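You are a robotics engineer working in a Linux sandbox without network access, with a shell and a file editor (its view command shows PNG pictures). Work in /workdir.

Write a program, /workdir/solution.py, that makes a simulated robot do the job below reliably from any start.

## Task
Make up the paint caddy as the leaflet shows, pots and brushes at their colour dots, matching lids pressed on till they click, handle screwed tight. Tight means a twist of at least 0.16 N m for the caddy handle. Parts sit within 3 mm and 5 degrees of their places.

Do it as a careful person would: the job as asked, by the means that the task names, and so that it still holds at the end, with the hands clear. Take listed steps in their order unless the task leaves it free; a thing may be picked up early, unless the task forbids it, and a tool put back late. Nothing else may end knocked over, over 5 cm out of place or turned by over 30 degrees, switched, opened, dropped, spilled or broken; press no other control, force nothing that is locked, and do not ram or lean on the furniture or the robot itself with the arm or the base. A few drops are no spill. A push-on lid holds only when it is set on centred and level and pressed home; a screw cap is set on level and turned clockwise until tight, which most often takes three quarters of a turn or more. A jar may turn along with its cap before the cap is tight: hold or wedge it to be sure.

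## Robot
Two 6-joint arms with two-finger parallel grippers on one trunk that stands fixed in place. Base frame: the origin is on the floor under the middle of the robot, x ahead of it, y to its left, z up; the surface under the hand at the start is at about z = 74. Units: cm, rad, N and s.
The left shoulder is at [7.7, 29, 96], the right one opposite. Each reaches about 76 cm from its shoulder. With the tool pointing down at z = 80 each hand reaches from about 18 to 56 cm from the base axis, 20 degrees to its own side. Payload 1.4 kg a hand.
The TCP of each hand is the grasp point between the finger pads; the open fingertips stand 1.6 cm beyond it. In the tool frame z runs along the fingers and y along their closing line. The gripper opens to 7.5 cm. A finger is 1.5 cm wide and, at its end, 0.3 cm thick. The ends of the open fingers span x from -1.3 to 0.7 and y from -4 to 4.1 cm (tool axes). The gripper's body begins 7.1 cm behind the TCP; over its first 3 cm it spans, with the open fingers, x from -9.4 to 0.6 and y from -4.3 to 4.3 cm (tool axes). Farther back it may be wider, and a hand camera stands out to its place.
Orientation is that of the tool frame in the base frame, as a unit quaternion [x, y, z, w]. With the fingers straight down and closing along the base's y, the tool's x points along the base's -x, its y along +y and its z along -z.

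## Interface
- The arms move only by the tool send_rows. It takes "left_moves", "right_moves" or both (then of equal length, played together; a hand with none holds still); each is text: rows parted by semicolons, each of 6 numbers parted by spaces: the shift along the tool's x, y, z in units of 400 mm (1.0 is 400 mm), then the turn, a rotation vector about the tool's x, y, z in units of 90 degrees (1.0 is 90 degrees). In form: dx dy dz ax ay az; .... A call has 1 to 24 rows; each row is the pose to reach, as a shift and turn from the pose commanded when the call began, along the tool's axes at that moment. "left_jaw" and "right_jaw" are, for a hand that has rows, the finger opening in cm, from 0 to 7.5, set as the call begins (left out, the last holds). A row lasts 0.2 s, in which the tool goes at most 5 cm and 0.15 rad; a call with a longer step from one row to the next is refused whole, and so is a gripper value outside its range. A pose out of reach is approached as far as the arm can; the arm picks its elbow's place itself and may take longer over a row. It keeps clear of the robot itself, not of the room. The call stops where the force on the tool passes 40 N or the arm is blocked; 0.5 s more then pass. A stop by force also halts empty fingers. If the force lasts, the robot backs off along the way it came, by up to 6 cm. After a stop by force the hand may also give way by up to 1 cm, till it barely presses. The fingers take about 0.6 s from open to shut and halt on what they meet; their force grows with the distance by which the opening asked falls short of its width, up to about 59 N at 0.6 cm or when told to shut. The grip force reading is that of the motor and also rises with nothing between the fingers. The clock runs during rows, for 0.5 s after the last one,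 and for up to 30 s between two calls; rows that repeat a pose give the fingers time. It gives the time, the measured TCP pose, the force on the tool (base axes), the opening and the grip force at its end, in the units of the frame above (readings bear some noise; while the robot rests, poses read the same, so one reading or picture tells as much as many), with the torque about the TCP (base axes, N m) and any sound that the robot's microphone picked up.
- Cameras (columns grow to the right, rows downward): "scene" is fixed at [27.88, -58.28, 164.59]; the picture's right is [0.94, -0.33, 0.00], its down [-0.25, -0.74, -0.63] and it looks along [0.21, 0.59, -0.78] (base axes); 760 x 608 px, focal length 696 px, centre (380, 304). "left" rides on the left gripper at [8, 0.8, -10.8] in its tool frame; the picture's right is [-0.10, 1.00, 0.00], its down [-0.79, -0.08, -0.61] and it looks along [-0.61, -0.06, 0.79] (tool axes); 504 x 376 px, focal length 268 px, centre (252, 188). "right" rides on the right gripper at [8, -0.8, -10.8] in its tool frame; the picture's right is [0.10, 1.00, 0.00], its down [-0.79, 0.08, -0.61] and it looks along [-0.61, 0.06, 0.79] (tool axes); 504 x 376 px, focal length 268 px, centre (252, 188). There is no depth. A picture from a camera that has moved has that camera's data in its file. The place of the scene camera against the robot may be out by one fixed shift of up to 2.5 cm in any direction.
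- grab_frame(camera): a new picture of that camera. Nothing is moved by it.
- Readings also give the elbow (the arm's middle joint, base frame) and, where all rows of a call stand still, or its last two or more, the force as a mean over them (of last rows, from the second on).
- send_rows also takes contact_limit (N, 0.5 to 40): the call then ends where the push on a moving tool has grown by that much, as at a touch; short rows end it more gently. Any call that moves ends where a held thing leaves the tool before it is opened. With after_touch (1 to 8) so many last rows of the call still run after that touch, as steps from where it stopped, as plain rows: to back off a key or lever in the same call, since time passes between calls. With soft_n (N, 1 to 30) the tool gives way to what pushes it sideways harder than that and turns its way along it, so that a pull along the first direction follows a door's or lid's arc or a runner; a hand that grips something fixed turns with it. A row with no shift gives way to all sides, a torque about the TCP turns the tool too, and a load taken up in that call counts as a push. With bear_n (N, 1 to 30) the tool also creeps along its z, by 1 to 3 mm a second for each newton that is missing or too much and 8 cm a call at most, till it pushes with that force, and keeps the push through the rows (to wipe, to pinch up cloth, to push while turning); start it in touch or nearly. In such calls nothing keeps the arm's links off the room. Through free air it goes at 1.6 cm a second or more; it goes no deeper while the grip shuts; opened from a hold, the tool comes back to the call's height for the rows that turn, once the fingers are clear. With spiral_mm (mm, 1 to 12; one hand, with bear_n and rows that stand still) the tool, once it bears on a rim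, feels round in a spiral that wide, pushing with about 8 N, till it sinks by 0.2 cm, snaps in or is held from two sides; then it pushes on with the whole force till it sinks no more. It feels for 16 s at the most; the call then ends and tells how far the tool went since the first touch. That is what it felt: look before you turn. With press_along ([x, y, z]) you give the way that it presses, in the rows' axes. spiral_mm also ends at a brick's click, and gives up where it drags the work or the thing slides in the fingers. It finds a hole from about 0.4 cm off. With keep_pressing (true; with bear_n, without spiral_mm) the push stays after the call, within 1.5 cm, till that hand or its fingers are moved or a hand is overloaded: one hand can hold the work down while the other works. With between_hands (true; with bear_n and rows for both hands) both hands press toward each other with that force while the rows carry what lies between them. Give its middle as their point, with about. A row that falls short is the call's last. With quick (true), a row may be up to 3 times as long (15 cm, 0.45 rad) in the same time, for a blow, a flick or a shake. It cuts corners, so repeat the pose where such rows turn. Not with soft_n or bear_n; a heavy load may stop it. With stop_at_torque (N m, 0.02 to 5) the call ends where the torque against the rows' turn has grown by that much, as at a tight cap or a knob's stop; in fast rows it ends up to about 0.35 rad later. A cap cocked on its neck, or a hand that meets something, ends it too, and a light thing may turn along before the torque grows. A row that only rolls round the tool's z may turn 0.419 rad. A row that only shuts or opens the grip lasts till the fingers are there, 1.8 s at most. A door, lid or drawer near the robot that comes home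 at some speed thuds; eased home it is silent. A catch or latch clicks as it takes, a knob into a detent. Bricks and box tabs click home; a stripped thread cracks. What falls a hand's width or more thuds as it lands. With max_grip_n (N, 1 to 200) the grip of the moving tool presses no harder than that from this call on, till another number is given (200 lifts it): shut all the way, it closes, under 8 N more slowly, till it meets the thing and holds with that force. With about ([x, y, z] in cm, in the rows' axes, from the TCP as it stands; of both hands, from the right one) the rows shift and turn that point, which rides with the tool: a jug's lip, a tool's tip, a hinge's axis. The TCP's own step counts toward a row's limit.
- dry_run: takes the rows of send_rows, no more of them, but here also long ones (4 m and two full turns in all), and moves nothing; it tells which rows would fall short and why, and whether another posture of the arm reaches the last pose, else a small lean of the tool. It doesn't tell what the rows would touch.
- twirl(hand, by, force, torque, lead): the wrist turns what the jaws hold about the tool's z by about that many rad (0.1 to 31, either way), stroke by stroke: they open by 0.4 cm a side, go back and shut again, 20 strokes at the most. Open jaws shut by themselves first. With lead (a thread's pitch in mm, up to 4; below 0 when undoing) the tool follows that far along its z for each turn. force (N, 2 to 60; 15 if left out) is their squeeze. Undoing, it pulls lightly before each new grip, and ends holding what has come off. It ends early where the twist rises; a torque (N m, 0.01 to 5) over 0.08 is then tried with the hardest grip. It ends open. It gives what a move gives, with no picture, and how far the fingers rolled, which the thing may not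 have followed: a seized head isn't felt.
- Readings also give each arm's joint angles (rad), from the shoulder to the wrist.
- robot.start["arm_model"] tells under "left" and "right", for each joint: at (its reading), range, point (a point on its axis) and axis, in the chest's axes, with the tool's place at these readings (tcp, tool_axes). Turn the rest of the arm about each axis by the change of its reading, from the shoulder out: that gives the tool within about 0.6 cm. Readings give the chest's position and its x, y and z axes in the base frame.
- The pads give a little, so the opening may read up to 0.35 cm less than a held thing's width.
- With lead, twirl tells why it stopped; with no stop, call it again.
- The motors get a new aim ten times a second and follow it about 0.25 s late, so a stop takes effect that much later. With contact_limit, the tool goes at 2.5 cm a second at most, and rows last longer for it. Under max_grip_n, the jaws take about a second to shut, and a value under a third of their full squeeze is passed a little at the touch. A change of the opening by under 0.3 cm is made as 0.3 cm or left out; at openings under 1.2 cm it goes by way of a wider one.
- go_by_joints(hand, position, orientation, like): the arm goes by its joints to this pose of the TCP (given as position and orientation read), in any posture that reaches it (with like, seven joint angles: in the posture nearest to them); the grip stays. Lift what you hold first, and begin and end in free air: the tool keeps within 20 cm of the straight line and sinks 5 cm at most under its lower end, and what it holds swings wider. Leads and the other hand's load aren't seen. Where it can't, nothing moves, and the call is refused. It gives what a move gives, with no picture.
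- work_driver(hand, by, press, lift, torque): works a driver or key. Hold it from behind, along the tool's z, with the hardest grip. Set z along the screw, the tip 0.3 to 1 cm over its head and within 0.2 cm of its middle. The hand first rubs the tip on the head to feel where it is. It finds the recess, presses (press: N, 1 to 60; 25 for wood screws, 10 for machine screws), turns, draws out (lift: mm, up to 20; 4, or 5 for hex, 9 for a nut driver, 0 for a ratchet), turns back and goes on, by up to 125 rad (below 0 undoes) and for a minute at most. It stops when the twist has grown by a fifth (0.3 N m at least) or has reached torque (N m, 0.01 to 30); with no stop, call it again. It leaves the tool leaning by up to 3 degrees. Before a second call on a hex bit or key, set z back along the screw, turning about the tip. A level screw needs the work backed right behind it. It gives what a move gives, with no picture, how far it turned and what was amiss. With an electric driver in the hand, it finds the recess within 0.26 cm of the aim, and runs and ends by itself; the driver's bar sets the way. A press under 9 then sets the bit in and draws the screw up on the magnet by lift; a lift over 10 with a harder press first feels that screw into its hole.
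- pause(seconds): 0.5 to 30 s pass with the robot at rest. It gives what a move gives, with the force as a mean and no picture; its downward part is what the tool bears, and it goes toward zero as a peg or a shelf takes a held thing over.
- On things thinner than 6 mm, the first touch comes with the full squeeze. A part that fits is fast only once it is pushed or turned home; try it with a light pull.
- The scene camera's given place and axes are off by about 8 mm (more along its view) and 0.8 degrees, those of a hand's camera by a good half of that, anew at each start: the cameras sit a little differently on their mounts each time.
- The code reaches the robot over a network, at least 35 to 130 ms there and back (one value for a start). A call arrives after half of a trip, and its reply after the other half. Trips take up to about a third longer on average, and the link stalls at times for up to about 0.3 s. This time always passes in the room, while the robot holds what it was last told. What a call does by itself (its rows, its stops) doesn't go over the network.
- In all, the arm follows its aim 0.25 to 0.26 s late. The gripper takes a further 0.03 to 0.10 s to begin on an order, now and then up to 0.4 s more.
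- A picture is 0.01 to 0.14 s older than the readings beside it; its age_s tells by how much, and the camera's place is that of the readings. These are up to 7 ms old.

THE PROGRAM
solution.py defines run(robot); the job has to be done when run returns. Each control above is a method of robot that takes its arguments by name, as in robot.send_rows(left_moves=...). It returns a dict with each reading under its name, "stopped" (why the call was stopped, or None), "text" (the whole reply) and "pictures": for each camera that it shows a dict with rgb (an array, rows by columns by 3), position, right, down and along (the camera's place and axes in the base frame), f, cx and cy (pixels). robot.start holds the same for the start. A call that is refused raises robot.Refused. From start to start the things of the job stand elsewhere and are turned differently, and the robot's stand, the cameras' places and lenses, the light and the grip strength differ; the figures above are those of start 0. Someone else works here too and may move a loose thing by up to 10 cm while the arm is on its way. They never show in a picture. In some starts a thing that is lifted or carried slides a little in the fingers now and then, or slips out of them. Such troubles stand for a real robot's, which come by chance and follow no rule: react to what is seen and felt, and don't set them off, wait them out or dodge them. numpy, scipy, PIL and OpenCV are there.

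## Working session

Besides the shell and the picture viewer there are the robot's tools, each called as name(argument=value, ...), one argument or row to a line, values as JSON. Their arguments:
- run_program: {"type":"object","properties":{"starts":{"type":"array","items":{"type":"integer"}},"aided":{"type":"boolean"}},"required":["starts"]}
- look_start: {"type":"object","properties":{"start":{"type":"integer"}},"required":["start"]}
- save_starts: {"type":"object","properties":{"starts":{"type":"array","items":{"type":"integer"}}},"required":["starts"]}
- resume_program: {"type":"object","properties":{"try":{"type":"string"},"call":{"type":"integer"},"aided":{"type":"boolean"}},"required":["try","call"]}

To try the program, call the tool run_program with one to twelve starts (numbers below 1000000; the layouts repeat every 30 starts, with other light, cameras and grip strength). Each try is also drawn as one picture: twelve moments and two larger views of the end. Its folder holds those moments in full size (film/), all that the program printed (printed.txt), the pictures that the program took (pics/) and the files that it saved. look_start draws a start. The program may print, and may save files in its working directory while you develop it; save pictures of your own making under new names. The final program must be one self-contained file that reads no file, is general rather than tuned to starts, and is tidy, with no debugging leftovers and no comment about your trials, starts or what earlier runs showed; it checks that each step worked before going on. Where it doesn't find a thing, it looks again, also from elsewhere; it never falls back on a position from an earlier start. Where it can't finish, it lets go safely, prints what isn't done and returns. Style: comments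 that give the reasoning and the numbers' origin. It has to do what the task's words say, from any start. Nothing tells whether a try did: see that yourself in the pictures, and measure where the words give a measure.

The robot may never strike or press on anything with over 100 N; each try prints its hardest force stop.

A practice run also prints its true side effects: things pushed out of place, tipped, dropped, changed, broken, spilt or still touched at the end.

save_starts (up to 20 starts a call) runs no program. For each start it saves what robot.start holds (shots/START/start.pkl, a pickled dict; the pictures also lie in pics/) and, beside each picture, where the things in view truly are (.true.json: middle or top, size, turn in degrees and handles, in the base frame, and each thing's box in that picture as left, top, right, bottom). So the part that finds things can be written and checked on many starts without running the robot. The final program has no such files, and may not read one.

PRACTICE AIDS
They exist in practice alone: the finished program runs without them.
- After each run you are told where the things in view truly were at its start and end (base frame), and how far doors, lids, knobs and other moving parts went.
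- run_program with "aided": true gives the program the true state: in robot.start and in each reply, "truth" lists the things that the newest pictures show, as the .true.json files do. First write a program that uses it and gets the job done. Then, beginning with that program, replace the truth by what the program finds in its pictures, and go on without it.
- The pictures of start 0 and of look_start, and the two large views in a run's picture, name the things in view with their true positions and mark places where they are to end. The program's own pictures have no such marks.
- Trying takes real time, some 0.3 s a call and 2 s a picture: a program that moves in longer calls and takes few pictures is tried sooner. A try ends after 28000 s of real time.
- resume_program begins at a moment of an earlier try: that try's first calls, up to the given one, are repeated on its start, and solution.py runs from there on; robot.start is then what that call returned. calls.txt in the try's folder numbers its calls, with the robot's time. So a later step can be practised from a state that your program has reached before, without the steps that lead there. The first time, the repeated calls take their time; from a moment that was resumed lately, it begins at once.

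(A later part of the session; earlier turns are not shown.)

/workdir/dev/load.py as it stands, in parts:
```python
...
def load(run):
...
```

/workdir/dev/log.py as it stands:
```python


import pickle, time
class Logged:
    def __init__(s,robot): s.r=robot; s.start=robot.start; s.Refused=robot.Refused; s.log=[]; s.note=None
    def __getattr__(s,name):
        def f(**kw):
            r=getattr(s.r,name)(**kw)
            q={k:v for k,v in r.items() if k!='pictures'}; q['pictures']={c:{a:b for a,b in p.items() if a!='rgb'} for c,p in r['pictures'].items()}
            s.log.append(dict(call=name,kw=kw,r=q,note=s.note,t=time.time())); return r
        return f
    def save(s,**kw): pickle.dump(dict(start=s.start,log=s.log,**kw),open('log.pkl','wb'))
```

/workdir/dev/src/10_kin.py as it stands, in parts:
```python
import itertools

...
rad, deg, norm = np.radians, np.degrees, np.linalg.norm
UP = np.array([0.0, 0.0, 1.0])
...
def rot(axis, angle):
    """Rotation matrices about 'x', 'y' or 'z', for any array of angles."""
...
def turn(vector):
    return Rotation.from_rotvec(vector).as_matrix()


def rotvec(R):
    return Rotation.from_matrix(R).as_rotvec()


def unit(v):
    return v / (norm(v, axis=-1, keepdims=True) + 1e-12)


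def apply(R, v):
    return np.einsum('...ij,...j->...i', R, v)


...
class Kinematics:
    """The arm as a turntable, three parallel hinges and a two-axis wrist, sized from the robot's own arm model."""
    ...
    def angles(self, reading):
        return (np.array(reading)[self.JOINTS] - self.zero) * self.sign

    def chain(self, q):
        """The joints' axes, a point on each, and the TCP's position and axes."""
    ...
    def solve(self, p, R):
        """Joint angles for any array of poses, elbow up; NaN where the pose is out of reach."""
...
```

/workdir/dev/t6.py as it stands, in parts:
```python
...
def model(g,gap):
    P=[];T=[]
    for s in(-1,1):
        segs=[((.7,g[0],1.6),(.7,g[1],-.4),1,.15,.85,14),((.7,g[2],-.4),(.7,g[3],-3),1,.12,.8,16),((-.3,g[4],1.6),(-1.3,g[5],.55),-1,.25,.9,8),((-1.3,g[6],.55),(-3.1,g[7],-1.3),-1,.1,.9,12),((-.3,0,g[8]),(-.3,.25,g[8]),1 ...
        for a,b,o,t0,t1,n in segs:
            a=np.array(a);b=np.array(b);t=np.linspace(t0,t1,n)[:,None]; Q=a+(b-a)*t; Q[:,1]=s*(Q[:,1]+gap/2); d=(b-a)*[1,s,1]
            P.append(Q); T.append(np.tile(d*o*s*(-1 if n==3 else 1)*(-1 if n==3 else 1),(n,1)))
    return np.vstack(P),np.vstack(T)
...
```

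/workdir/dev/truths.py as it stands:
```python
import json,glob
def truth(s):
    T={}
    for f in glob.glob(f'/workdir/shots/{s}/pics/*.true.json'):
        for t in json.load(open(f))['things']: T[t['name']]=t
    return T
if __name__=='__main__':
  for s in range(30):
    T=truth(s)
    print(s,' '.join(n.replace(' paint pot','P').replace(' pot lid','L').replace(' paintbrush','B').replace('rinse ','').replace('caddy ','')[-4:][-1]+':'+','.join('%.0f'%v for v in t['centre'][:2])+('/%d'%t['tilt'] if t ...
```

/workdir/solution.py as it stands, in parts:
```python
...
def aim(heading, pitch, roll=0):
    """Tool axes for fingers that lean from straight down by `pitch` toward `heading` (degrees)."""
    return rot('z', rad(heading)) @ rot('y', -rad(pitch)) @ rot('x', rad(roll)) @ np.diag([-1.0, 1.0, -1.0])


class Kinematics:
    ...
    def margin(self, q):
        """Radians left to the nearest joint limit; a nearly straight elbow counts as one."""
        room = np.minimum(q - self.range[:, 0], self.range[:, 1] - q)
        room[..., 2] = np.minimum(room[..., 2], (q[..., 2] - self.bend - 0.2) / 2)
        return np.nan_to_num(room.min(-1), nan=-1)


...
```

```bash
cd /workdir/dev; cat > src/20_vision.py <<'E'


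# ---------------------------------------------------------------- pictures

class View:
    """A picture with the place of its camera; `hidden` marks the pixels that fingers or other things cover."""

    def __init__(self, picture, p=None, R=None):
        if R is None:
            p = np.array(picture['position'])
            R = Rotation.from_matrix(np.c_[picture['right'], picture['down'], picture['along']]).as_matrix()
        self.p, self.R, self.f = p, R, picture['f']
        self.centre = np.array([picture['cx'], picture['cy']]) - 0.5  # array indices count pixel middles
        self.rgb = picture['rgb'].astype(np.float32)
        self.hidden = np.zeros(self.rgb.shape[:2], np.uint8)

    def project(self, P):
        Q = (P - self.p) @ self.R
        return Q[..., :2] / np.maximum(Q[..., 2:], 0.5) * self.f + self.centre

    def shows(self, uv, border=3):
        height, width = self.hidden.shape
        u, v = np.rint(uv[..., 0]).astype(int), np.rint(uv[..., 1]).astype(int)
        inside = (u >= border) & (u < width - border) & (v >= border) & (v < height - border)
        return inside & (self.hidden[np.clip(v, 0, height - 1), np.clip(u, 0, width - 1)] == 0)

    def cover(self, P, grow=3):
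        """Hides what lies behind the convex body round the points P."""
        hull = cv2.convexHull(np.rint(self.project(P)).astype(np.int32))
        cv2.fillConvexPoly(self.hidden, hull, 1)
        cv2.polylines(self.hidden, [hull], True, 1, 2 * grow)

    def covered(self, bodies):
        """A copy in which these convex bodies are hidden too."""
        other = copy.copy(self)
        other.hidden = self.hidden.copy()
        for P in bodies:
            if ((P - self.p) @ self.R[:, 2]).min() > 1:
                other.cover(P)
        return other

    def normals(self, P, tangents):
        """Unit normals in the picture of curves through P, on the right hand of their tangents."""
        t = unit(self.project(P + 0.01 * tangents) - self.project(P))
        return np.c_[-t[:, 1], t[:, 0]]


def sample(image, uv, how=cv2.INTER_LINEAR):
    flat = uv.reshape(-1, 1, 2).astype(np.float32)
    step = 30000  # remap takes fewer than 2**15 rows
    parts = [cv2.remap(image, flat[i:i + step], None, how, borderMode=cv2.BORDER_REPLICATE)
             for i in range(0, max(len(flat), 1), step) if len(flat)]
    return np.concatenate(parts or [np.zeros(0)]).reshape(uv.shape[:-1] + image.shape[2:])


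# Brightness and two opponent colours. Brightness counts less, as shade and shadow make edges in it alone.
OPPONENT = np.array([[0.577, 0.577, 0.577], [0.707, -0.707, 0], [0.408, 0.408, -0.816]]) * [[0.45], [1], [1]]


def find_edges(view, uv, normals, reach, tint):
    """How far along each normal the best edge lies (px) and its step; `tint` is the colour step looked for, if known."""
    s = np.arange(-reach - 1, reach + 1.01, 0.5)
    profile = sample(view.rgb, uv[:, None] + s[:, None] * normals[:, None], cv2.INTER_CUBIC)
    step = profile[:, 2:] - profile[:, :-2]
    step = norm(step @ OPPONENT.T, axis=2) if tint is None else np.einsum('ijk,ik->ij', step, tint)
    s = s[1:-1]
    peak = (step[:, 1:-1] >= step[:, 2:]) & (step[:, 1:-1] >= step[:, :-2])
    k = ((step * np.exp(-0.5 * (s / reach) ** 2))[:, 1:-1] * peak).argmax(1) + 1
    i = np.arange(len(k))
    a, b, c = step[i, k - 1], step[i, k], step[i, k + 1]
    return s[k] + np.clip(0.25 * (a - c) / np.minimum(a - 2 * b + c, -1e-6), -0.25, 0.25), b * peak[i, k - 1]


Fit = collections.namedtuple('Fit', 'p R information matched visible')


def align(views, outline, p, R, prior, reaches, faint=4):
    """Shifts and turns a rigid model till its outline lies on the edges in the pictures.

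    outline(view, p, R) gives points, their normals in the picture and their colour steps. `prior` is the inverse
    covariance of the shift (cm) and turn (rad) from where it begins. Edges are sought `reaches` px away, round by round.
    """
    p0, R0, information, matched, visible = p, R, prior, 0, 0
    for reach in reaches:
        slopes, misses, visible = [np.zeros((0, 6))], [np.zeros(0)], 0
        for view in views:
            P, normals, tint = outline(view, p, R)
            uv, depth = view.project(P), (P - view.p) @ view.R[:, 2]
            keep = view.shows(uv) & (depth > 2)
            if not keep.any():
                continue
            P, normals, uv, depth = P[keep], normals[keep], uv[keep], depth[keep]
            miss, step = find_edges(view, uv, normals, reach, None if tint is None else tint[keep])
            push = np.c_[normals * view.f, -np.sum(normals * (uv - view.centre), 1)] / depth[:, None] @ view.R.T
            slopes.append(np.c_[push, np.cross(P - p, push)][step > faint])
            misses.append(miss[step > faint])
            visible += len(P)
        J, miss = np.vstack(slopes), np.concatenate(misses)
        drift, x = np.r_[p - p0, rotvec(R @ R0.T)], np.zeros(6)
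        for scale in (reach / 2, reach / 3, reach / 4, reach / 5):
            # Neighbouring edge points share their errors, so each counts as good to 0.8 px and no better.
            weight = 1 / (1 + ((miss - J @ x) / scale) ** 2) / max(0.8, reach / 4) ** 2
            information = (J.T * weight) @ J + prior
            x = np.linalg.solve(information, (J.T * weight) @ miss - prior @ drift)
        p, R = p + x[:3], turn(x[3:]) @ R
        matched = int(np.sum(np.abs(miss - J @ x) < 0.8))
    return Fit(p, R, information - prior, matched, visible)


def spread(shift, angle):
    """The prior for `align` from standard deviations in cm and degrees, each one number or three."""
    return np.diag(1 / np.r_[np.broadcast_to(shift, 3), rad(np.broadcast_to(angle, 3))] ** 2)


def ring(radius, count):
    a = np.arange(count) * 2 * np.pi / count
    return radius * np.c_[np.cos(a), np.sin(a), 0 * a]


# ---------------------------------------------------------------- the gripper's shape

# One finger in tool axes as (x, distance outward from its pad, z), measured from its outline in the pictures.
FINGER = np.array([
    (-0.3, 0, 1.6), (0.7, 0, 1.6), (-0.3, 0.25, 1.6), (0.7, 0.25, 1.6),
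    (0.7, 0, 0.6), (0.7, 0.42, 0.6), (-1.3, 0, 0.55), (-1.3, 0.4, 0.55), (-0.3, 0.45, 0.5),
    (0.7, 0, -0.4), (0.7, 0.6, -0.4), (-2.2, 0, -0.4), (-2.2, 0.6, -0.4), (-0.7, 0.65, -0.4),
    (0.7, 0, -1.7), (0.7, 1.0, -1.7), (-3.1, 0, -1.3), (-3.1, 0.8, -1.3), (-1.2, 1.0, -1.5),
    (0.7, 0, -3), (0.7, 1.5, -3), (-4.9, 0, -3.1), (-4.9, 1.5, -3.1), (-2, 1.7, -3), (-4, 0, -2.2),
    (0.7, 0, -4.6), (0.7, 2.8, -4.6), (-6.7, 0, -4.2), (-6.7, 2.3, -4.2), (-3, 2.8, -4.6), (-5.8, 0, -3.65),
    (-9, 0, -4.7), (-9, 2.8, -4.7), (-9, 2.8, -6), (0.7, 2.8, -6), (-4, 2.8, -6), (-7.9, 0, -4.45)])
# Stretches of it that stand out against the background: two ends, the side of the background, points on it.
FINGER_EDGES = [((0.7, 0.298, 1.3), (0.7, 0.547, -0.1), 1, 14), ((0.7, 0.595, -0.71), (0.7, 1.271, -2.48), 1, 16),
                ((-0.55, -0.012, 1.34), (-1.2, -0.006, 0.655), -1, 8), ((-1.48, -0.007, 0.365), (-2.92, 0.097, -1.115), -1, 12)]
PALM = np.array([(x, y, -4.7) for x in (0.7, -1.5, -4, -6.5, -9) for y in (-1.5, 0, 1.5)]
                + [(x, y, z) for x in (0.6, -2.7, -6, -9.4) for y in (-4.3, -2, 0, 2, 4.3) for z in (-6, -8.6)])


def finger(side, gap, points=FINGER):
    return (points + [0, gap / 2, 0]) * [1, side, 1]


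def finger_outline(view, p, R):
    """The edges of both fingers at the opening of that picture; the fingers are darker than what lies behind."""
    points, tangents = [], []
    for side in (-1, 1):
        for a, b, outward, count in FINGER_EDGES[:4 if view.gap > 2.5 else 2]:
            line = finger(side, view.gap, np.linspace(a, b, count))
            points.append(line)
            tangents.append(np.tile((line[0] - line[1]) * outward * side, (count, 1)))
    P = p + np.vstack(points) @ R.T
    return P, view.normals(P, np.vstack(tangents) @ R.T), np.full(P.shape, 0.577)
E
sed -i 's/^import itertools$/import collections\nimport copy\nimport itertools/' src/10_kin.py
cat > src/30_arm.py <<'E'


# ---------------------------------------------------------------- one arm

class Trouble(Exception):
    """A step did not work; the text tells why."""


class Arm:
    """An arm with soft, sticking joints whose readings are off by degrees: its command, and a model of where it truly is."""

    STIFFNESS = np.array([80.0, 80, 80, 10, 10, 10])  # N m/rad, from the force read at known command offsets
    # Friction stops each joint this far short of its command, moving up and moving down. Refined as the arm moves.
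    TRAIL = rad([[0.33, 1.3, 0.9, 1.35, 1.05, 0.87], [-0.33, -1.7, -1.25, -1.4, -1.0, -0.85]])
    # The errors of the readings, with what is expected and its spread: zero offsets, sag under the arm's weight and
    # play (each for six joints, rad), the shift of the base (cm) and the shift and turn of the camera on its mount.
    EXPECTED = np.r_[np.zeros(6), rad([0, 0.1, 0, 1.0, 0.8, 0]), rad([0.17, 0.09, 0.02, 0.05, 0.15, 0.08]), np.zeros(9)]
    SPREAD = np.r_[rad([2.5] * 6), rad([0.01, 0.25, 0.4, 0.6, 0.5, 0.3]), rad([0.05] * 6), 2, 2, 0.5, [0.5] * 3, rad([0.4] * 3)]

    def __init__(self, robot, side):
        start = robot.start
        self.robot, self.side = robot, side
        self.kin = Kinematics(start['arm_model'][side], np.array(start['chest position']))
        self.trail, self.errors = self.TRAIL.copy(), self.EXPECTED.copy()
        self.read(start)
        self.command = self.q.copy()
        p, R = self.kin.pose(self.q)
        given = View(start['pictures'][side])
        self.mount = R.T @ (given.p - p), R.T @ given.R
        self.sightings, self.finger_fit = [], None
        self.load = None  # the thing in the fingers
        self.heard = ''

    def read(self, reply):
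        # The joints read to 0.0005 rad and the TCP to 0.01 cm, so the TCP's reading sharpens the joints'.
        q = self.kin.angles(reply[self.side + '_joint angles'])
        J = self.kin.jacobian(q)[:3]
        miss = np.array(reply[self.side + '_position']) - self.kin.pose(q)[0]
        self.q = q + J.T @ np.linalg.solve(J @ J.T + np.eye(3) * (0.01 / 0.0005) ** 2, miss)
        self.gap = reply[self.side + '_finger_gap']
        self.reply = reply

    # -- where it truly is

    def slack(self):
        """To which side each joint's play is taken up, -1 to 1."""
        return np.tanh(2 * (self.command - self.q) / self.TRAIL[0])

    def weight(self, q):
        """The torque of the arm's own weight on each joint (kg dm), from rough masses of its four main parts."""
        axes, points, _, R = self.kin.chain(q)
        middles = [(points[..., i, :] + points[..., i + 1, :]) / 2 for i in (1, 2, 3)] + [points[..., 4, :] + 6 * R[..., 2]]
        torque = np.zeros_like(q)
        for middle, mass, borne_by in zip(middles, (1.3, 1.0, 0.5, 0.8), (2, 3, 4, 6)):
            lever = middle[..., None, :] - points
            torque[..., :borne_by] += mass / 10 * (lever[..., 0] * axes[..., 1] - lever[..., 1] * axes[..., 0])[..., :borne_by]
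        return torque

    def true_angles(self, q, slack=0.0, errors=None, weight=None):
        x = self.errors if errors is None else errors
        return q + x[:6] + x[6:12] * (self.weight(q) if weight is None else weight) + x[12:18] * slack

    def pose(self, q=None):
        """The true TCP position and tool axes, now or at the readings q."""
        p, R = self.kin.pose(self.true_angles(self.q, self.slack()) if q is None else self.true_angles(q))
        return p + self.errors[18:21], R

    def readings_for(self, p, R):
        q = self.kin.solve(p - self.errors[18:21], R)
        return 2 * q - self.true_angles(q - self.errors[:6]) - self.errors[:6]

    def jacobian(self, point):
        return self.kin.jacobian(self.true_angles(self.q), point - self.errors[18:21])

    def on_mount(self, p, R, errors=None):
        """The camera's place and axes for a pose of the tool."""
        x = self.errors if errors is None else errors
        return p + R @ (self.mount[0] + x[21:24]), R @ turn(x[24:27]) @ self.mount[1]

    # -- looking

    def look(self):
        """A picture from the hand's camera, placed by the arm's model, with the gripper's own parts hidden."""
        p, R = self.pose()
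        view = View(self.robot.grab_frame(camera=self.side)['pictures'][self.side], *self.on_mount(p, R))
        view.gap, view.tool, view.state = self.gap, (p, R), (self.q, self.slack())
        for side in (-1, 1):
            view.cover(p + finger(side, self.gap) @ R.T)
        view.cover(p + PALM @ R.T)
        return view

    def fit_fingers(self, views):
        """Finds how the camera sits on its mount from the outline of the fingers, in pictures at different openings."""
        plain = []
        for view in views:
            view = copy.copy(view)
            (view.p, view.R), view.hidden = self.mount, np.zeros_like(view.hidden)
            plain.append(view)
        # The mount's error turns about the camera, which a turn about the TCP mimics only together with a shift.
        lever = np.eye(6)
        lever[:3, 3:] = np.cross(self.mount[0], np.eye(3)).T * -1
        prior = lever.T @ spread(0.5, 0.4) @ lever
        self.finger_fit = align(plain, finger_outline, np.zeros(3), np.eye(3), prior, (24, 16, 10, 6, 4, 3, 2, 2), 6)
        self.calibrate()

    def note(self, view, fit, p, R):
        """Keeps a fit of the caddy, which stands at p and R, as one more measurement of the arm's errors."""
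        q, slack = view.state
        J = self.kin.jacobian(self.true_angles(q), p - self.errors[18:21])
        # Besides the picture's own uncertainty, the model misses each joint by about 0.06 degrees.
        covariance = np.linalg.inv(fit.information + spread(5, 20)) + J @ J.T * rad(0.06) ** 2 + np.linalg.inv(spread(0.02, 0.02))
        self.sightings.append((q, slack, view.R.T @ (fit.p - view.p), view.R.T @ fit.R @ R.T, p,
                               np.linalg.inv(np.linalg.cholesky(covariance))))
        self.calibrate()

    def calibrate(self):
        """Least squares for the errors over all sightings of the caddy and the fit of the fingers."""
        if self.sightings:
            q, slack, seen_p, seen_R, true_p, whiten = map(np.array, zip(*self.sightings))
            weight = self.weight(q)
        if self.finger_fit:
            root = np.linalg.cholesky(self.finger_fit.information + spread(5, 20)).T
            fingers = self.mount[1].T @ (self.finger_fit.p - self.mount[0]), self.mount[1].T @ self.finger_fit.R

        def misses(x):
            parts = [(x - self.EXPECTED) / self.SPREAD]
            if self.finger_fit:
                p, R = self.on_mount(np.zeros(3), np.eye(3), x)
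                parts.append(root @ np.r_[p + R @ fingers[0], rotvec(R @ fingers[1])])
            if self.sightings:
                p, R = self.kin.pose(self.true_angles(q, slack, x, weight))
                p, R = self.on_mount(p + x[18:21], R, x)
                parts.append(apply(whiten, np.c_[p + apply(R, seen_p) - true_p, rotvec(R @ seen_R)]).ravel())
            return np.concatenate(parts)

        result = least_squares(misses, self.errors, x_scale=self.SPREAD, loss='soft_l1', f_scale=2.5, max_nfev=8, ftol=1e-4)
        self.errors, self.misfit = result.x, result.fun

    # -- moving

    def send(self, path, jaw=None, **options):
        """Commands these joint angles one after the other, in rows within the robot's 5 cm and 0.15 rad."""
        rows, a = [], self.command
        for b in path:
            (pa, Ra), (pb, Rb) = self.kin.pose(a), self.kin.pose(b)
            count = int(max(norm(pb - pa) / 4, norm(rotvec(Ra.T @ Rb)) / 0.12, np.abs(b - a).max() / 0.15)) + 1
            rows += [a + (b - a) * (i + 1) / count for i in range(count)]
            a = b
        rows = np.clip(rows, self.kin.range[:, 0] + 0.004, self.kin.range[:, 1] - 0.004)
        if jaw is not None:
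            options[self.side + '_jaw'] = float(np.clip(jaw, 0, 7.5))
        for i in range(0, len(rows), 24):
            (p0, R0), (P, R) = self.kin.pose(self.command), self.kin.pose(rows[i:i + 24])
            steps = np.c_[(P - p0) @ R0 / 40, rotvec(R0.T @ R) / (np.pi / 2)]
            options[self.side + '_moves'] = ';'.join(' '.join('%.6f' % v for v in step) for step in steps)
            self.read(self.robot.send_rows(**options))
            self.command = rows[i:i + 24][-1]
            self.heard += self.reply['text']
            if self.reply['stopped'] or 'out of reach' in self.reply['text']:
                print('STOP', self.reply['stopped'], [l for l in self.reply['text'].split('\n') if not l.startswith(('left', 'right', 'chest'))])

    def lead(self, way):
        return np.where(way > 0, self.trail[0], self.trail[1])

    def follow(self, path, **options):
        """Takes the readings along `path`: each joint's command runs ahead by what friction holds it back."""
        path = np.vstack([self.q, path])
        steps = np.diff(path, axis=0)
        moving = np.abs(path - self.q).max(0) > rad(0.12)  # finer steps drown in the joints' sticking
        leads = np.where(moving, self.lead(steps), 0)
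        commands = np.where(moving, path[1:] + leads, self.command)
        # The first row takes up most of the slack, so that the joints set off together.
        self.send(np.vstack([np.where(moving, self.q + 0.7 * leads[0], self.command), commands]), **options)
        return steps[-1], path[-1] - path[0]

    def move(self, path, **options):
        """As `follow`, through free air, where what is left of the way shows the friction."""
        last, whole = self.follow(path, **options)
        for j in np.flatnonzero((np.abs(whole) > rad(1)) & (last * whole > 0)):
            way = int(last[j] < 0)
            share = np.clip((self.command[j] - self.q[j]) / self.TRAIL[way, j], 0.5, 1.6)
            self.trail[way, j] += 0.25 * (share * self.TRAIL[way, j] - self.trail[way, j])

    def line(self, p, R, step=2.0):
        """The readings along a straight way of the tool from where it is to p and R."""
        p0, R0 = self.pose(self.q)
        w = rotvec(R @ R0.T)
        count = int(max(norm(p - p0) / step, norm(w) / rad(3 * step))) + 1
        t = np.arange(1, count + 1)[:, None] / count
        path = self.readings_for(p0 + t * (p - p0), turn(t * w) @ R0)
        if np.isnan(path).any():
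            raise Trouble('the way is out of reach')
        return path

    def grip(self, jaw, **options):
        self.send([self.command], jaw=jaw, **options)
E
cat > src/40_caddy.py <<'E'


# ---------------------------------------------------------------- the caddy

TABLE, MAT, DECK = 74.0, 74.9, 77.3  # heights of the table, of the mat on it and of the caddy's top
# The caddy's top as measured in pictures (cm), from the middle of the six pot wells; the long side runs along y.
DECK_BOX = np.array([[-9.12, -18.5], [7.92, 9.67]])
WELLS = [(x, y) for x in (4.26, -4.26) for y in (-6.5, 0, 6.5)]
WELL_DOTS = [(x, y) for x in (7.14, -7.35) for y in (-6.5, 0, 6.5)]
HOLES = [(5.38, y) for y in (-11.18, -14.03, -16.88)]
HOLE_DOTS = [(3.78, y) for _, y in HOLES]
BEAKER_WELL, STUD = (-3.56, -14.21), (-0.1, -3.4)
CIRCLES = ([(c, 1.89, 28, True) for c in WELLS] + [(BEAKER_WELL, 2.59, 36, True)] + [(c, 0.49, 10, True) for c in HOLES]
           + [(c, 0.62, 14, False) for c in WELL_DOTS] + [(c, 0.43, 10, False) for c in HOLE_DOTS])
WOOD = np.array([200.0, 150, 100])


def woodiness(view):
    """0 to 1 for each pixel: how much it has the orange-brown of the caddy."""
    r, g, b = np.moveaxis(cv2.GaussianBlur(view.rgb, (0, 0), 1), 2, 0)
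    warm = (r - b) / (r + 20)
    hue = (g - b) / np.maximum(r - b, 1)
    return np.clip((warm - 0.12) / 0.15, 0, 1) * np.clip(1.6 - np.abs(hue - 0.48) / 0.22, 0, 1)


class Caddy:
    """The caddy's place. Everything else is measured against it, so an error in it shifts the whole scene alike."""

    def __init__(self, p, heading):
        self.p, self.R = np.r_[p, DECK], rot('z', heading)
        points, outward, self.owner = [], [], []
        for i, (centre, radius, count, _) in enumerate(CIRCLES):
            points.append(np.r_[centre, 0] + ring(radius, count))
            outward.append(ring(1, count))
            self.owner += [i] * count
        corners = self.corners()
        for a, b in zip(corners, np.roll(corners, -1, 0)):
            points.append(a + (b - a) * np.linspace(0.03, 0.97, 26)[:, None])
            outward.append(np.tile(unit(np.cross(b - a, UP)), (26, 1)))
            self.owner += [-1] * 26
        self.points, self.outward, self.owner = np.vstack(points), np.vstack(outward), np.array(self.owner)

    @staticmethod
    def corners():
        (x0, y0), (x1, y1) = DECK_BOX
        return np.array([[x0, y0, 0], [x1, y0, 0], [x1, y1, 0], [x0, y1, 0]])

    def at(self, xy, z=DECK):
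        return self.p + self.R @ np.r_[xy, z - DECK]

    def outline(self, view, p, R):
        P, outward = p + self.points @ R.T, self.outward @ R.T
        # The colour steps outward: from a dark well or a dot of whatever colour to wood, and from wood to grey.
        centres = p + np.array([np.r_[c[0], 0] for c in CIRCLES]) @ R.T
        dots = WOOD - sample(view.rgb, view.project(centres))
        steps = np.where(np.array([c[3] for c in CIRCLES])[:, None], [110, 90, 70], dots)
        tint = unit(np.vstack([steps, [-0.75, 0, 0.66]]))[self.owner]
        # A side that faces the camera is of the same wood as the top, so the edge between them is left out.
        keep = (self.owner >= 0) | (np.sum((view.p - P) * outward, 1) < 0)
        return P[keep], view.normals(P, np.cross(R[:, 2], outward))[keep], tint[keep]

    @staticmethod
    def template(xy):
        """How bright the wood is at points of the caddy's top: 1 on it, less in the wells and 0 beside it."""
        value = np.all((xy > DECK_BOX[0]) & (xy < DECK_BOX[1]), -1).astype(np.float32)
        for centre, radius, _, _ in CIRCLES[:7]:
            value[norm(xy - centre, axis=-1) < radius] = 0.5
        return value

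    @classmethod
    def search(cls, view, middle, half, headings):
        """The best match in the picture, laid flat at the caddy's height, within `half` cm of `middle`: score, p, heading."""
        cell, size = 0.4, 21.0
        axis = np.arange(-half - size, half + size, cell)
        flat = np.stack(np.meshgrid(middle[0] + axis, middle[1] + axis, indexing='ij'), -1)
        P = np.concatenate([flat, np.full(flat.shape[:2] + (1,), DECK)], -1)
        uv = view.project(P)
        shown = view.shows(uv) & ((P - view.p) @ view.R[:, 2] > 2)
        wood = sample((woodiness(view) * view.rgb[..., 0]).astype(np.float32), uv) * shown
        wood = np.minimum(wood / np.percentile(np.r_[wood[wood > 30], 255], 60), 1)
        local = np.stack(np.meshgrid(*[np.arange(-size, size, cell)] * 2, indexing='ij'), -1)
        best = (-np.inf,)
        for heading in headings:
            shape = cls.template(local @ rot('z', heading)[:2, :2])
            # Least squares over the shown pixels, against a picture without any caddy.
            gain = (2 * cv2.matchTemplate(wood.astype(np.float32), shape, cv2.TM_CCORR)
                    - cv2.matchTemplate(shown.astype(np.float32), shape ** 2, cv2.TM_CCORR)) / np.sum(shape ** 2)
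            i, j = np.unravel_index(gain.argmax(), gain.shape)
            if gain[i, j] > best[0]:
                best = gain[i, j], flat[i, j] + size, heading
        return best

    def measure(self, view, rough):
        """Fits the caddy in a picture; `rough` when the camera's place may be off by centimetres and degrees."""
        if not rough:
            return align([view], self.outline, self.p, self.R, spread(0.6, 1.2), (7, 4, 3, 2, 2), 7)
        heading = rotvec(self.R)[2]
        _, xy, heading = self.search(view, self.p, 12, heading + rad(np.arange(-12, 13, 2)))
        p = np.r_[xy, DECK]
        fits = [align([view], self.outline, view.p + scale * (p - view.p), rot('z', heading), spread(3, 6),
                      (14, 12, 10, 8, 6, 4, 3, 2, 2), 7) for scale in (1, 0.93, 1.07)]
        return max(fits, key=lambda fit: fit.matched)
E
cat > t7.py <<'E'
import sys,glob,pickle
for f in sorted(glob.glob('/workdir/dev/src/[1-4]*.py')): exec(open(f).read())
from truths import truth
import time
np.set_printoptions(precision=2,suppress=True,linewidth=200)
class Rb:
    def __init__(s,st): s.start=st
for st in range(40):
    S=pickle.load(open(f'../shots/{st}/start.pkl','rb')); T=truth(st); t=time.time()
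    v=View(S['pictures']['scene']); sc,xy,h=Caddy.search(v,(50,0),45,rad(np.arange(-180,180,6)))
    c=Caddy(xy,h); f=align([v],c.outline,c.p,c.R,spread(1.5,(1,1,4)),(6,4,3,2,2),7)
    a=Arm(Rb(S),'left'); vv=View(S['pictures']['left']); vv.gap=7.49; a.fit_fingers([vv])
    b=Arm(Rb(S),'right'); vv=View(S['pictures']['right']); vv.gap=7.49; b.fit_fingers([vv])
    print(st,'%.2f'%sc,xy-[55,30.22+T['orange paintbrush']['centre'][1]],'%.0f'%deg(h),f.p-[55,30.22+T['orange paintbrush']['centre'][1],77.3],deg(rotvec(f.R)),f.matched,f.visible,a.finger_fit.matched,b.finger_fit.matched,a.errors[21:24],'%.1f'%(time.time()-t))
E
python t7.py
```

```text
0 0.90 [-1.2  -3.22] 0 [-0.46 -1.46 -1.77] [-0.97  0.19  0.14] 381 400 97 97 [ 0.32 -0.02  0.02] 0.4
1 0.96 [-2.4  -0.42] 0 [-1.88  0.86 -1.38] [-0.11  0.09  0.22] 394 400 95 96 [0.12 0.02 0.07] 0.3
2 -0.21 [-50.   -54.22] 24 [-50.   -54.88  -0.18] [ 0.01  0.02 23.68] 10 104 90 93 [-0.01 -0.51  0.1 ] 0.3
3 0.93 [-1.2  -1.62] 0 [-0.23  0.27 -2.42] [-0.61 -0.45 -0.11] 398 400 93 98 [-0.25 -0.03  0.43] 0.3
4 -0.08 [-50.   -49.22] 30 [-49.88 -48.81   0.13] [ 0.01  0.01 28.67] 6 80 96 94 [ 0.16 -0.1   0.11] 0.3
5 0.89 [-1.2  -2.22] 0 [-0.56  0.3  -1.69] [-0.86 -0.23 -0.03] 399 400 96 94 [-0.37  0.11  1.03] 0.3
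6 0.47 [-0.8  -0.02] 0 [-0.73  1.   -1.01] [-0.19 -0.49  0.  ] 306 400 97 97 [ 0.04 -0.09  0.05] 0.3
7 0.96 [-1.2  -0.62] 0 [-0.94 -0.41 -0.05] [ 0.14 -0.2   0.12] 396 400 93 98 [-0.24 -0.02  0.02] 0.3
8 0.00 [-42.8  -55.62] -120 [-42.8  -55.62   0.  ] [  -0.   -0. -120.] 0 0 96 95 [-0.29  0.22  0.01] 0.3
9 0.09 [-3.2  -2.02] 0 [-2.01 -0.79 -2.66] [-0.91 -0.12  0.23] 268 400 97 95 [ 0.23  0.45 -0.07] 0.3
10 0.94 [ 1.2  -1.42] 0 [ 2.28 -0.41 -1.52] [ 0.28 -0.2  -0.35] 397 400 91 97 [0.14 0.08 0.01] 0.3
11 0.93 [-0.8  -1.22] 0 [-0.89 -1.41 -0.38] [-0.15 -0.1  -0.13] 398 400 98 97 [ 0.32  0.31 -0.03] 0.3
12 0.92 [ 0.   -2.62] 0 [ 0.85 -0.85 -2.2 ] [-0.62 -0.2  -0.31] 398 400 90 98 [ 0.04 -0.21  0.05] 0.3
13 0.27 [-3.2  -1.62] 0 [-2.63 -0.02 -1.54] [-0.74  0.01  0.4 ] 312 400 95 97 [ 0.11  0.28 -0.  ] 0.3
14 0.94 [-2.   -2.42] 0 [-1.73 -1.61 -0.82] [-0.53  0.09 -0.11] 397 400 98 95 [-0.38 -0.15 -0.11] 0.3
15 -0.11 [-50.   -49.22] 24 [-50.15 -49.78  -0.09] [-0.   0.  23.6] 1 79 97 96 [0.07 0.23 0.23] 0.3
16 0.78 [-0.4  -0.82] 0 [-0.24  1.79 -1.37] [-0.94 -0.3  -0.03] 387 400 97 96 [ 0.37 -0.01  0.52] 0.3
17 0.90 [-1.6  -3.62] 0 [-1.28 -0.73 -2.  ] [-0.59 -0.06  0.24] 397 400 97 93 [ 0.06 -0.07 -0.06] 0.3
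18 0.94 [ 0.4  -1.22] 0 [ 0.98 -0.22 -0.91] [ 0.26 -0.01 -0.24] 385 400 96 97 [-0.2   0.02 -0.05] 0.3
19 0.50 [0.4  2.38] 0 [ 1.26  1.04 -1.61] [ 0.91 -0.53  0.18] 323 400 96 97 [ 0.5  -0.16  0.01] 0.3
20 0.94 [0.4  1.18] 0 [ 0.75  1.77 -0.97] [-0.24 -0.4   0.44] 385 400 92 98 [-0.23 -0.52  0.99] 0.3
21 0.90 [-0.4  -4.42] 0 [ 0.   -2.12 -2.19] [-1.09  0.21  0.24] 391 400 93 98 [ 0.06 -0.28 -0.03] 0.3
22 0.28 [2.4  7.38] 0 [2.51 8.   0.21] [ 0.75  0.07 -0.56] 241 400 96 97 [0.63 0.65 0.08] 0.3
23 0.95 [0.8  1.98] 0 [ 1.17  2.45 -0.61] [ 0.52 -0.12 -0.95] 399 400 93 96 [0.44 0.   0.16] 0.3
24 0.94 [-2.   -2.02] 0 [-0.63 -0.81 -2.43] [-0.13  0.47 -0.09] 398 400 96 97 [-0.02  0.23  0.06] 0.3
25 0.21 [4.4  7.78] -60 [3.98 7.13 0.5 ] [ -0.47   0.73 -57.45] 161 400 84 94 [ 0.05 -0.17 -0.34] 0.3
26 0.94 [-0.8  -2.02] 0 [ 0.04 -0.54 -2.23] [-0.46 -0.21  0.06] 380 400 94 98 [ 0.24  0.02 -0.07] 0.3
27 0.92 [-1.2  -2.82] 0 [-0.7  -1.83 -1.59] [-0.85  0.66 -0.32] 397 400 92 97 [-0.34  0.19  0.01] 0.3
28 0.32 [ -2.   -12.22] 174 [ -2.52 -13.83   1.5 ] [  0.16   0.6  173.41] 116 400 92 95 [ 0.16 -0.41 -0.01] 0.3
29 0.00 [-49.6  -68.02] 30 [-49.6  -68.02   0.  ] [ 0.  0. 30.] 0 0 97 98 [0.39 0.09 0.02] 0.3
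30 -0.06 [-50.   -59.22] 42 [-49.95 -59.22   0.01] [-0.   -0.   41.97] 3 53 97 98 [0.22 0.03 0.11] 0.3
31 0.30 [-0.8  -0.82] 0 [ 0.53 -0.16 -2.76] [-0.21 -0.07 -0.76] 286 400 95 97 [0.22 0.04 0.01] 0.3
32 0.95 [-2.    0.98] 0 [-1.93  0.85 -0.62] [-0.16  0.27 -0.04] 423 426 98 96 [ 0.09 -0.03 -0.03] 0.3
33 0.93 [ 2.4  -0.02] 0 [ 2.96  0.88 -0.8 ] [-0.21 -1.07  0.29] 397 400 96 97 [ 0.23  0.18 -0.37] 0.3
34 0.56 [-1.2  -0.82] 0 [-0.97 -0.09 -1.08] [-0.22  0.33 -0.14] 343 400 96 97 [0.17 0.53 0.22] 0.3
35 0.92 [-2.   -3.02] 0 [-0.79 -0.66 -2.98] [-0.93 -0.01 -0.3 ] 399 400 97 99 [-0.66 -0.19  0.04] 0.3
36 0.94 [2.8  3.18] 0 [2.67 2.04 0.43] [ 0.59  0.26 -0.66] 379 400 95 97 [-0.07 -0.17  0.06] 0.3
37 0.93 [ 1.6  -1.82] 0 [ 2.37 -0.08 -1.67] [-0.33  0.01 -0.74] 381 400 97 96 [-0.94  0.06  0.02] 0.3
38 0.93 [-0.8  -1.22] 0 [-0.21  0.13 -1.45] [-0.37 -0.21 -0.28] 385 400 96 97 [-0.43 -0.19  0.08] 0.3
39 0.92 [ 1.2  -1.62] 0 [ 2.19 -1.13 -2.41] [-0.39 -0.45 -0.03] 399 400 97 96 [ 0.15 -0.45 -0.01] 0.3
```

```bash
cd /workdir/dev; sed -i 's/self.SPREAD = X//; s/rad(\[0.05\] \* 6), 2, 2, 0.5, \[0.5\] \* 3/rad([0.05] * 6), 4, 4, 0.5, [0.5] * 3/; s/SPREAD = np.r_\[rad(\[2.5\] \* 6)/SPREAD = np.r_[rad([5] + [2.5] * 5)/' src/30_arm.py
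cat > src/50_plan.py <<'E'


# ---------------------------------------------------------------- keeping clear

class Box:
    def __init__(self, p, R, low, high):
        self.p, self.R, self.half = p + R @ (np.add(low, high) / 2), R, np.subtract(high, low) / 2
        self.size = norm(self.half)

    def distance(self, P):
        d = np.abs((P - self.p) @ self.R) - self.half
        return norm(np.maximum(d, 0), axis=-1) + np.minimum(d.max(-1), 0)

    def hulls(self):
        return [self.p + (np.array(list(itertools.product((-1, 1), repeat=3))) * self.half) @ self.R.T]


class Ball:
    def __init__(self, p, size):
        self.p, self.size = p, size

    def distance(self, P):
        return norm(P - self.p, axis=-1) - self.size


def hand_balls(arm, gap, load=True):
    """The hand and what it holds as balls (x, y, z, radius) in tool axes."""
    camera = arm.mount[0] - arm.mount[1][:, 2] * 1.3
    balls = [np.c_[finger(side, gap), np.zeros(len(FINGER))] for side in (-1, 1)] + [np.c_[PALM, np.zeros(len(PALM))]]
    balls.append([(-4.4, 0, -11, 3.3), (-4.4, 0, -15, 3.3), (-4.4, 0, -18, 3.5), (*camera, 1.7), (5, 0, -12.4, 1), (2, 0, -12.4, 1)])
    if load and arm.load:
        balls.append(arm.load.balls(*arm.load.held))
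    return np.vstack(balls)


def arm_balls(arm, q):
    """Wrist, forearm and elbow as middles and radii; the wrist's motor stands out 9 cm along its axis."""
    axes, points, _, _ = arm.kin.chain(arm.true_angles(q))
    elbow, hinge, wrist, out = points[..., 2, :], points[..., 3, :], points[..., 4, :], -axes[..., 4, :]
    middles = [wrist + 3 * out, wrist + 7 * out, hinge] + [elbow + t * (hinge - elbow) for t in (0, 0.25, 0.5, 0.75)]
    return np.stack(middles, -2) + arm.errors[18:21], np.array([3.6, 3.6, 5, 6, 4.5, 4.5, 4.5])


def clearance(arm, q, balls, obstacles, floor=True):
    """The least distance (cm) of hand and arm from the obstacles, for each row of readings q."""
    q = np.nan_to_num(q)
    p, R = arm.pose(q)
    middles, radii = arm_balls(arm, q)
    P = np.concatenate([p[..., None, :] + balls[:, :3] @ np.swapaxes(R, -1, -2), middles], -2)
    radii = np.r_[balls[:, 3], radii]
    least = np.minimum((P[..., 2] - radii).min(-1) - TABLE, 6) if floor else np.full(P.shape[:-2], 6.0)
    low, high = P.reshape(-1, 3).min(0), P.reshape(-1, 3).max(0)
    for obstacle in obstacles:
        if norm(obstacle.p - np.clip(obstacle.p, low, high)) < obstacle.size + 9:
            least = np.minimum(least, (obstacle.distance(P) - radii).min(-1))
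    return least


def between(a, b, count):
    return a[..., None, :] + (b - a)[..., None, :] * (np.arange(1, count + 1) / count)[:, None]


def route(arm, goal, obstacles, gap, wanted=2.0):
    """Readings from the present posture to `goal`: straight in joint space where that is clear, else by two via points."""
    balls = hand_balls(arm, gap)
    start = arm.q
    ends = clearance(arm, np.array([start, goal]), balls, obstacles)

    def shortfall(corners):
        # Near its ends the way can't be clearer than they are; from there the room asked for grows with the distance.
        path = np.concatenate([between(a, b, count) for a, b, count in corners], -2)
        tcp = arm.pose(path)[0]
        asked = wanted
        for end, room in zip((start, goal), ends):
            asked = np.minimum(asked, room - 0.2 + 0.25 * norm(tcp - arm.pose(end)[0], axis=-1))
        return np.maximum(asked - clearance(arm, path, balls, obstacles), 0).max(-1)

    def rows(a, b):
        return between(a, b, int(max(norm(arm.pose(a)[0] - arm.pose(b)[0]) / 3, np.abs(b - a).max() / 0.11)) + 1)

    if shortfall([(start, goal, 2 * len(rows(start, goal)))]) <= 0:
        return rows(start, goal)
    random = np.random.default_rng(0)
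    best = (np.inf,)
    for wide in (0.4, 0.8, 1.3, 2):
        vias = []
        for end, other in ((start, goal), (goal, start)):
            p, R = arm.pose(end + (other - end) * random.uniform(0, 0.4, (40, 1)) * random.integers(0, 2, (40, 1)))
            back = unit(np.r_[(arm.kin.base - arm.pose(end)[0])[:2], 0])
            p = p + wide * (random.uniform(2, 14, (40, 1)) * UP + random.uniform(0, 8, (40, 1)) * back + random.normal(0, 1.5, (40, 3)))
            vias.append(arm.readings_for(p, R))
        a, b = (via[(arm.kin.margin(vias[0]) > 0.03) & (arm.kin.margin(vias[1]) > 0.03)] for via in vias)
        if len(a):
            short = shortfall([(start + 0 * a, a, 6), (a, b, 14), (b, goal + 0 * b, 6)])
            cost = 20 * short + norm(a - start, axis=1) + norm(b - a, axis=1) + norm(goal - b, axis=1)
            i = cost.argmin()
            if cost[i] < best[0]:
                best = cost[i], short[i], a[i], b[i]
            if best[1] <= 0:
                break
    if len(best) == 1 or best[1] > 0.6 * wanted:
        raise Trouble('no clear way for the %s arm' % arm.side)
    _, _, a, b = best
    return np.vstack([rows(start, a), rows(a, b), rows(b, goal)])
E
cat > src/70_job.py <<'E'


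# ---------------------------------------------------------------- the work place

class Bench:
    """What is known of the work place, and the arms' ways through it."""

    def __init__(self, robot):
        self.robot = robot
        self.arms = {side: Arm(robot, side) for side in ('left', 'right')}
        self.caddy = None
        self.things = {}
        self.surveyed = False

    def other(self, arm):
        return self.arms['left' if arm.side == 'right' else 'right']

    def obstacles(self, arm, but=()):
        # The robot's own shelf reaches to x = 15 and z = 91.
        found = [Box(np.zeros(3), np.eye(3), (-20, -45, 60), (16, 45, 92))]
        other = self.other(arm)
        p, R = other.pose()
        found += [Ball(p + R @ b[:3], b[3]) for b in np.array([(-1, 0, -1, 5), (-4, 0, -8, 8), (-4, 0, -15, 5), (8, 0, -12, 3)])]
        found += [Ball(middle, radius + 1) for middle, radius in zip(*arm_balls(other, other.q))]
        if self.caddy:
            c = self.caddy
            found.append(Box(c.p, c.R, (*DECK_BOX[0], -3), (*DECK_BOX[1], 0)))
            found.append(Box(c.p, c.R, (21, -50, -4), (40, 50, 40)))  # the leaflet's stand behind the mat
            found.append(Box(c.p, c.R, (-11.8, -48.7, -4), (21, 40.3, MAT - DECK)))
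            found.append(Ball(c.at(STUD, DECK + 0.7), 0.7))
        if not self.surveyed:
            found.append(Box(np.zeros(3), np.eye(3), (18, -70, 60), (90, 80, 83)))
            found.append(Box(np.zeros(3), np.eye(3), (55, -45, 60), (90, 0, 93)))
        return found + [thing for thing in self.things.values() if thing.p is not None and thing is not arm.load and thing not in but]

    def travel(self, arm, goal, jaw=None, but=()):
        gap = arm.gap if jaw is None else max(jaw, arm.gap)
        path = route(arm, goal, self.obstacles(arm, but), gap)
        arm.move(path, jaw=jaw)

    def park(self, arm):
        """Draws the arm back to its own side, clear of the other's work and of the table."""
        side = np.sign(arm.kin.base[1])
        goal = arm.kin.solve(arm.kin.base + [24, 16 * side, 5], aim(35 * side, 5))
        if np.abs(goal - arm.q).max() > 0.1:
            self.travel(arm, goal)

    def viewpoint(self, arm, target, distance, slope, swing=0, roll=0, room=3.0):
        """Readings at which the camera sees `target` in the free half of its picture, from about that distance, that
        many degrees off the vertical and that far round from the line to the shoulder."""
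        radial = deg(np.arctan2(*(target - arm.kin.base)[1::-1]))
        grid = np.stack(np.meshgrid(np.arange(-60, 61, 15), np.arange(-30, 41, 6), (-10, 0, 10), (0.85, 1, 1.15, 1.35, 1.6), indexing='ij'), -1).reshape(-1, 4)
        sight = unit(arm.mount[1] @ [0, -0.2, 1])  # 11 degrees above the picture's middle, as the fingers fill the bottom
        R = aim(radial + swing + grid[:, 0], slope - deg(np.arccos(sight[2])) + grid[:, 1], roll + grid[:, 2])
        q = arm.readings_for(target - R @ arm.mount[0] - (R @ sight) * distance * grid[:, 3:], R)
        cost = (grid[:, 0] / 30) ** 2 + (grid[:, 1] / 14) ** 2 + (grid[:, 2] / 15) ** 2 + (np.log(grid[:, 3]) / 0.22) ** 2
        order = [i for i in np.argsort(cost + 1000 * (arm.kin.margin(q) < 0.06))[:240]]
        for some in np.array_split(order, 6):
            good = (arm.kin.margin(q[some]) >= 0.06) & (clearance(arm, q[some], hand_balls(arm, arm.gap), self.obstacles(arm)) > room)
            if good.any():
                return q[some][good][0]
        raise Trouble('no place to look from')

    def look(self, arm, rough=False):
        """A picture; where it shows the caddy, it also refines the arm's model."""
        view = arm.look()
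        if self.caddy:
            fit = self.caddy.measure(view.covered(self.blocking(view)), rough)
            if DEBUG > 1: print('  look', arm.side, fit.matched, fit.visible, (fit.p - self.caddy.p).round(2), deg(rotvec(fit.R @ self.caddy.R.T)).round(1))
            if fit.matched > max(50, 0.6 * fit.visible):
                arm.note(view, fit, self.caddy.p, self.caddy.R)
                view.tool = arm.pose()
                view.p, view.R = arm.on_mount(*view.tool)
                view.caddy = fit
        return view

    def blocking(self, view, but=()):
        return [hull for thing in self.things.values() if thing.p is not None and thing not in but for hull in thing.hulls()]

    def find_caddy(self):
        """Looks for the caddy from the scene camera and, if an arm is in the way, from the hands."""
        left, right = self.arms.values()
        for arm, y in ((None, 0), (left, 15), (right, -10), (left, 35), (right, -30)):
            if arm:
                self.park(self.other(arm))
                self.travel(arm, self.viewpoint(arm, np.array([50, y, DECK]), 42, 35))
            view = arm.look() if arm else View(self.robot.grab_frame(camera='scene')['pictures']['scene'])
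            score, xy, heading = Caddy.search(view, (50, 0), 45, rad(np.arange(-180, 180, 6)))
            caddy = Caddy(xy, heading)
            fit = caddy.measure(view, True)
            if score > 0.4 and fit.matched > max(200, 0.7 * fit.visible):
                ray = fit.p - view.p
                self.caddy = Caddy((view.p + ray * (DECK - view.p[2]) / ray[2])[:2], np.arctan2(fit.R[1, 0], fit.R[0, 0]))
                return
        raise Trouble('the caddy is not to be seen')

    def calibrate(self, arm):
        """Looks at the caddy in postures that differ in every joint, with the fingers at several openings."""
        self.park(self.other(arm))
        middle = self.caddy.at(DECK_BOX.mean(0))
        views = []
        for distance, slope, swing, roll, jaw in ((40, 35, 0, 0, 7.5), (36, 30, 40, 15, 3.5), (30, 55, 20, -20, 0.0),
                                                  (34, 35, -40, -10, 5.5), (42, 60, -15, 20, 1.5), (28, 35, 0, 0, 0.0)):
            self.travel(arm, self.viewpoint(arm, middle, distance, slope, swing, roll), jaw)
            views.append(self.look(arm, rough=len(arm.sightings) < 4))
            if len(views) in (1, 4, 6):
                arm.fit_fingers(views)
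        if len(arm.sightings) < 4:
            raise Trouble('the %s hand does not see the caddy well enough' % arm.side)
        return views
E
cat > expB.py <<'E'

DEBUG=2
def run(robot):
    robot=Logged(robot); b=Bench(robot); V=[]
    try:
        b.find_caddy(); print('caddy',b.caddy.p,deg(rotvec(b.caddy.R)))
        for side in ('right','left'):
            a=b.arms[side]; V+=[(side,v) for v in b.calibrate(a)]
            s=1 if side=='left' else -1
            for x,y,d,sl in ((40,s*14,40,20),(56,s*20,38,35),(58,s*38,38,35),(38,s*42,40,15),(46,s*28,34,25)):
                t=np.array([x,(b.caddy.p[1]+6 if s>0 else b.caddy.p[1]-10)+y-s*4,MAT])
                b.travel(a,b.viewpoint(a,t,d,sl)); V.append((side,b.look(a)))
            print(side,deg(a.errors[:18]).round(2),a.errors[18:24].round(2),deg(a.errors[24:]).round(2),'%.2f'%np.sqrt(np.mean(a.misfit**2)))
    finally:
        for s,v in V:
            a=b.arms[s]; v.rgb=v.rgb.astype(np.uint8); p,R=a.kin.pose(a.true_angles(*v.state)); v.tool=(p+a.errors[18:21],R); v.p,v.R=a.on_mount(*v.tool)
            if hasattr(v,'caddy'): v.caddy=tuple(v.caddy)
        robot.save(views=[(s,vars(v)) for s,v in V],caddy=(b.caddy.p,b.caddy.R),arms={s:dict(errors=a.errors,sightings=a.sightings,mount=a.mount,ff=tuple(a.finger_fit or ()),trail=a.trail) for s,a in b.arms.items()})
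E
cat > build.sh <<'E'
#!/bin/sh
cd /workdir/dev; cat src/[1-8]*.py log.py "$@" > ../solution.py; python -m py_compile ../solution.py && wc -l ../solution.py
E
chmod +x build.sh; ./build.sh expB.py
```

```text
810 ../solution.py
```

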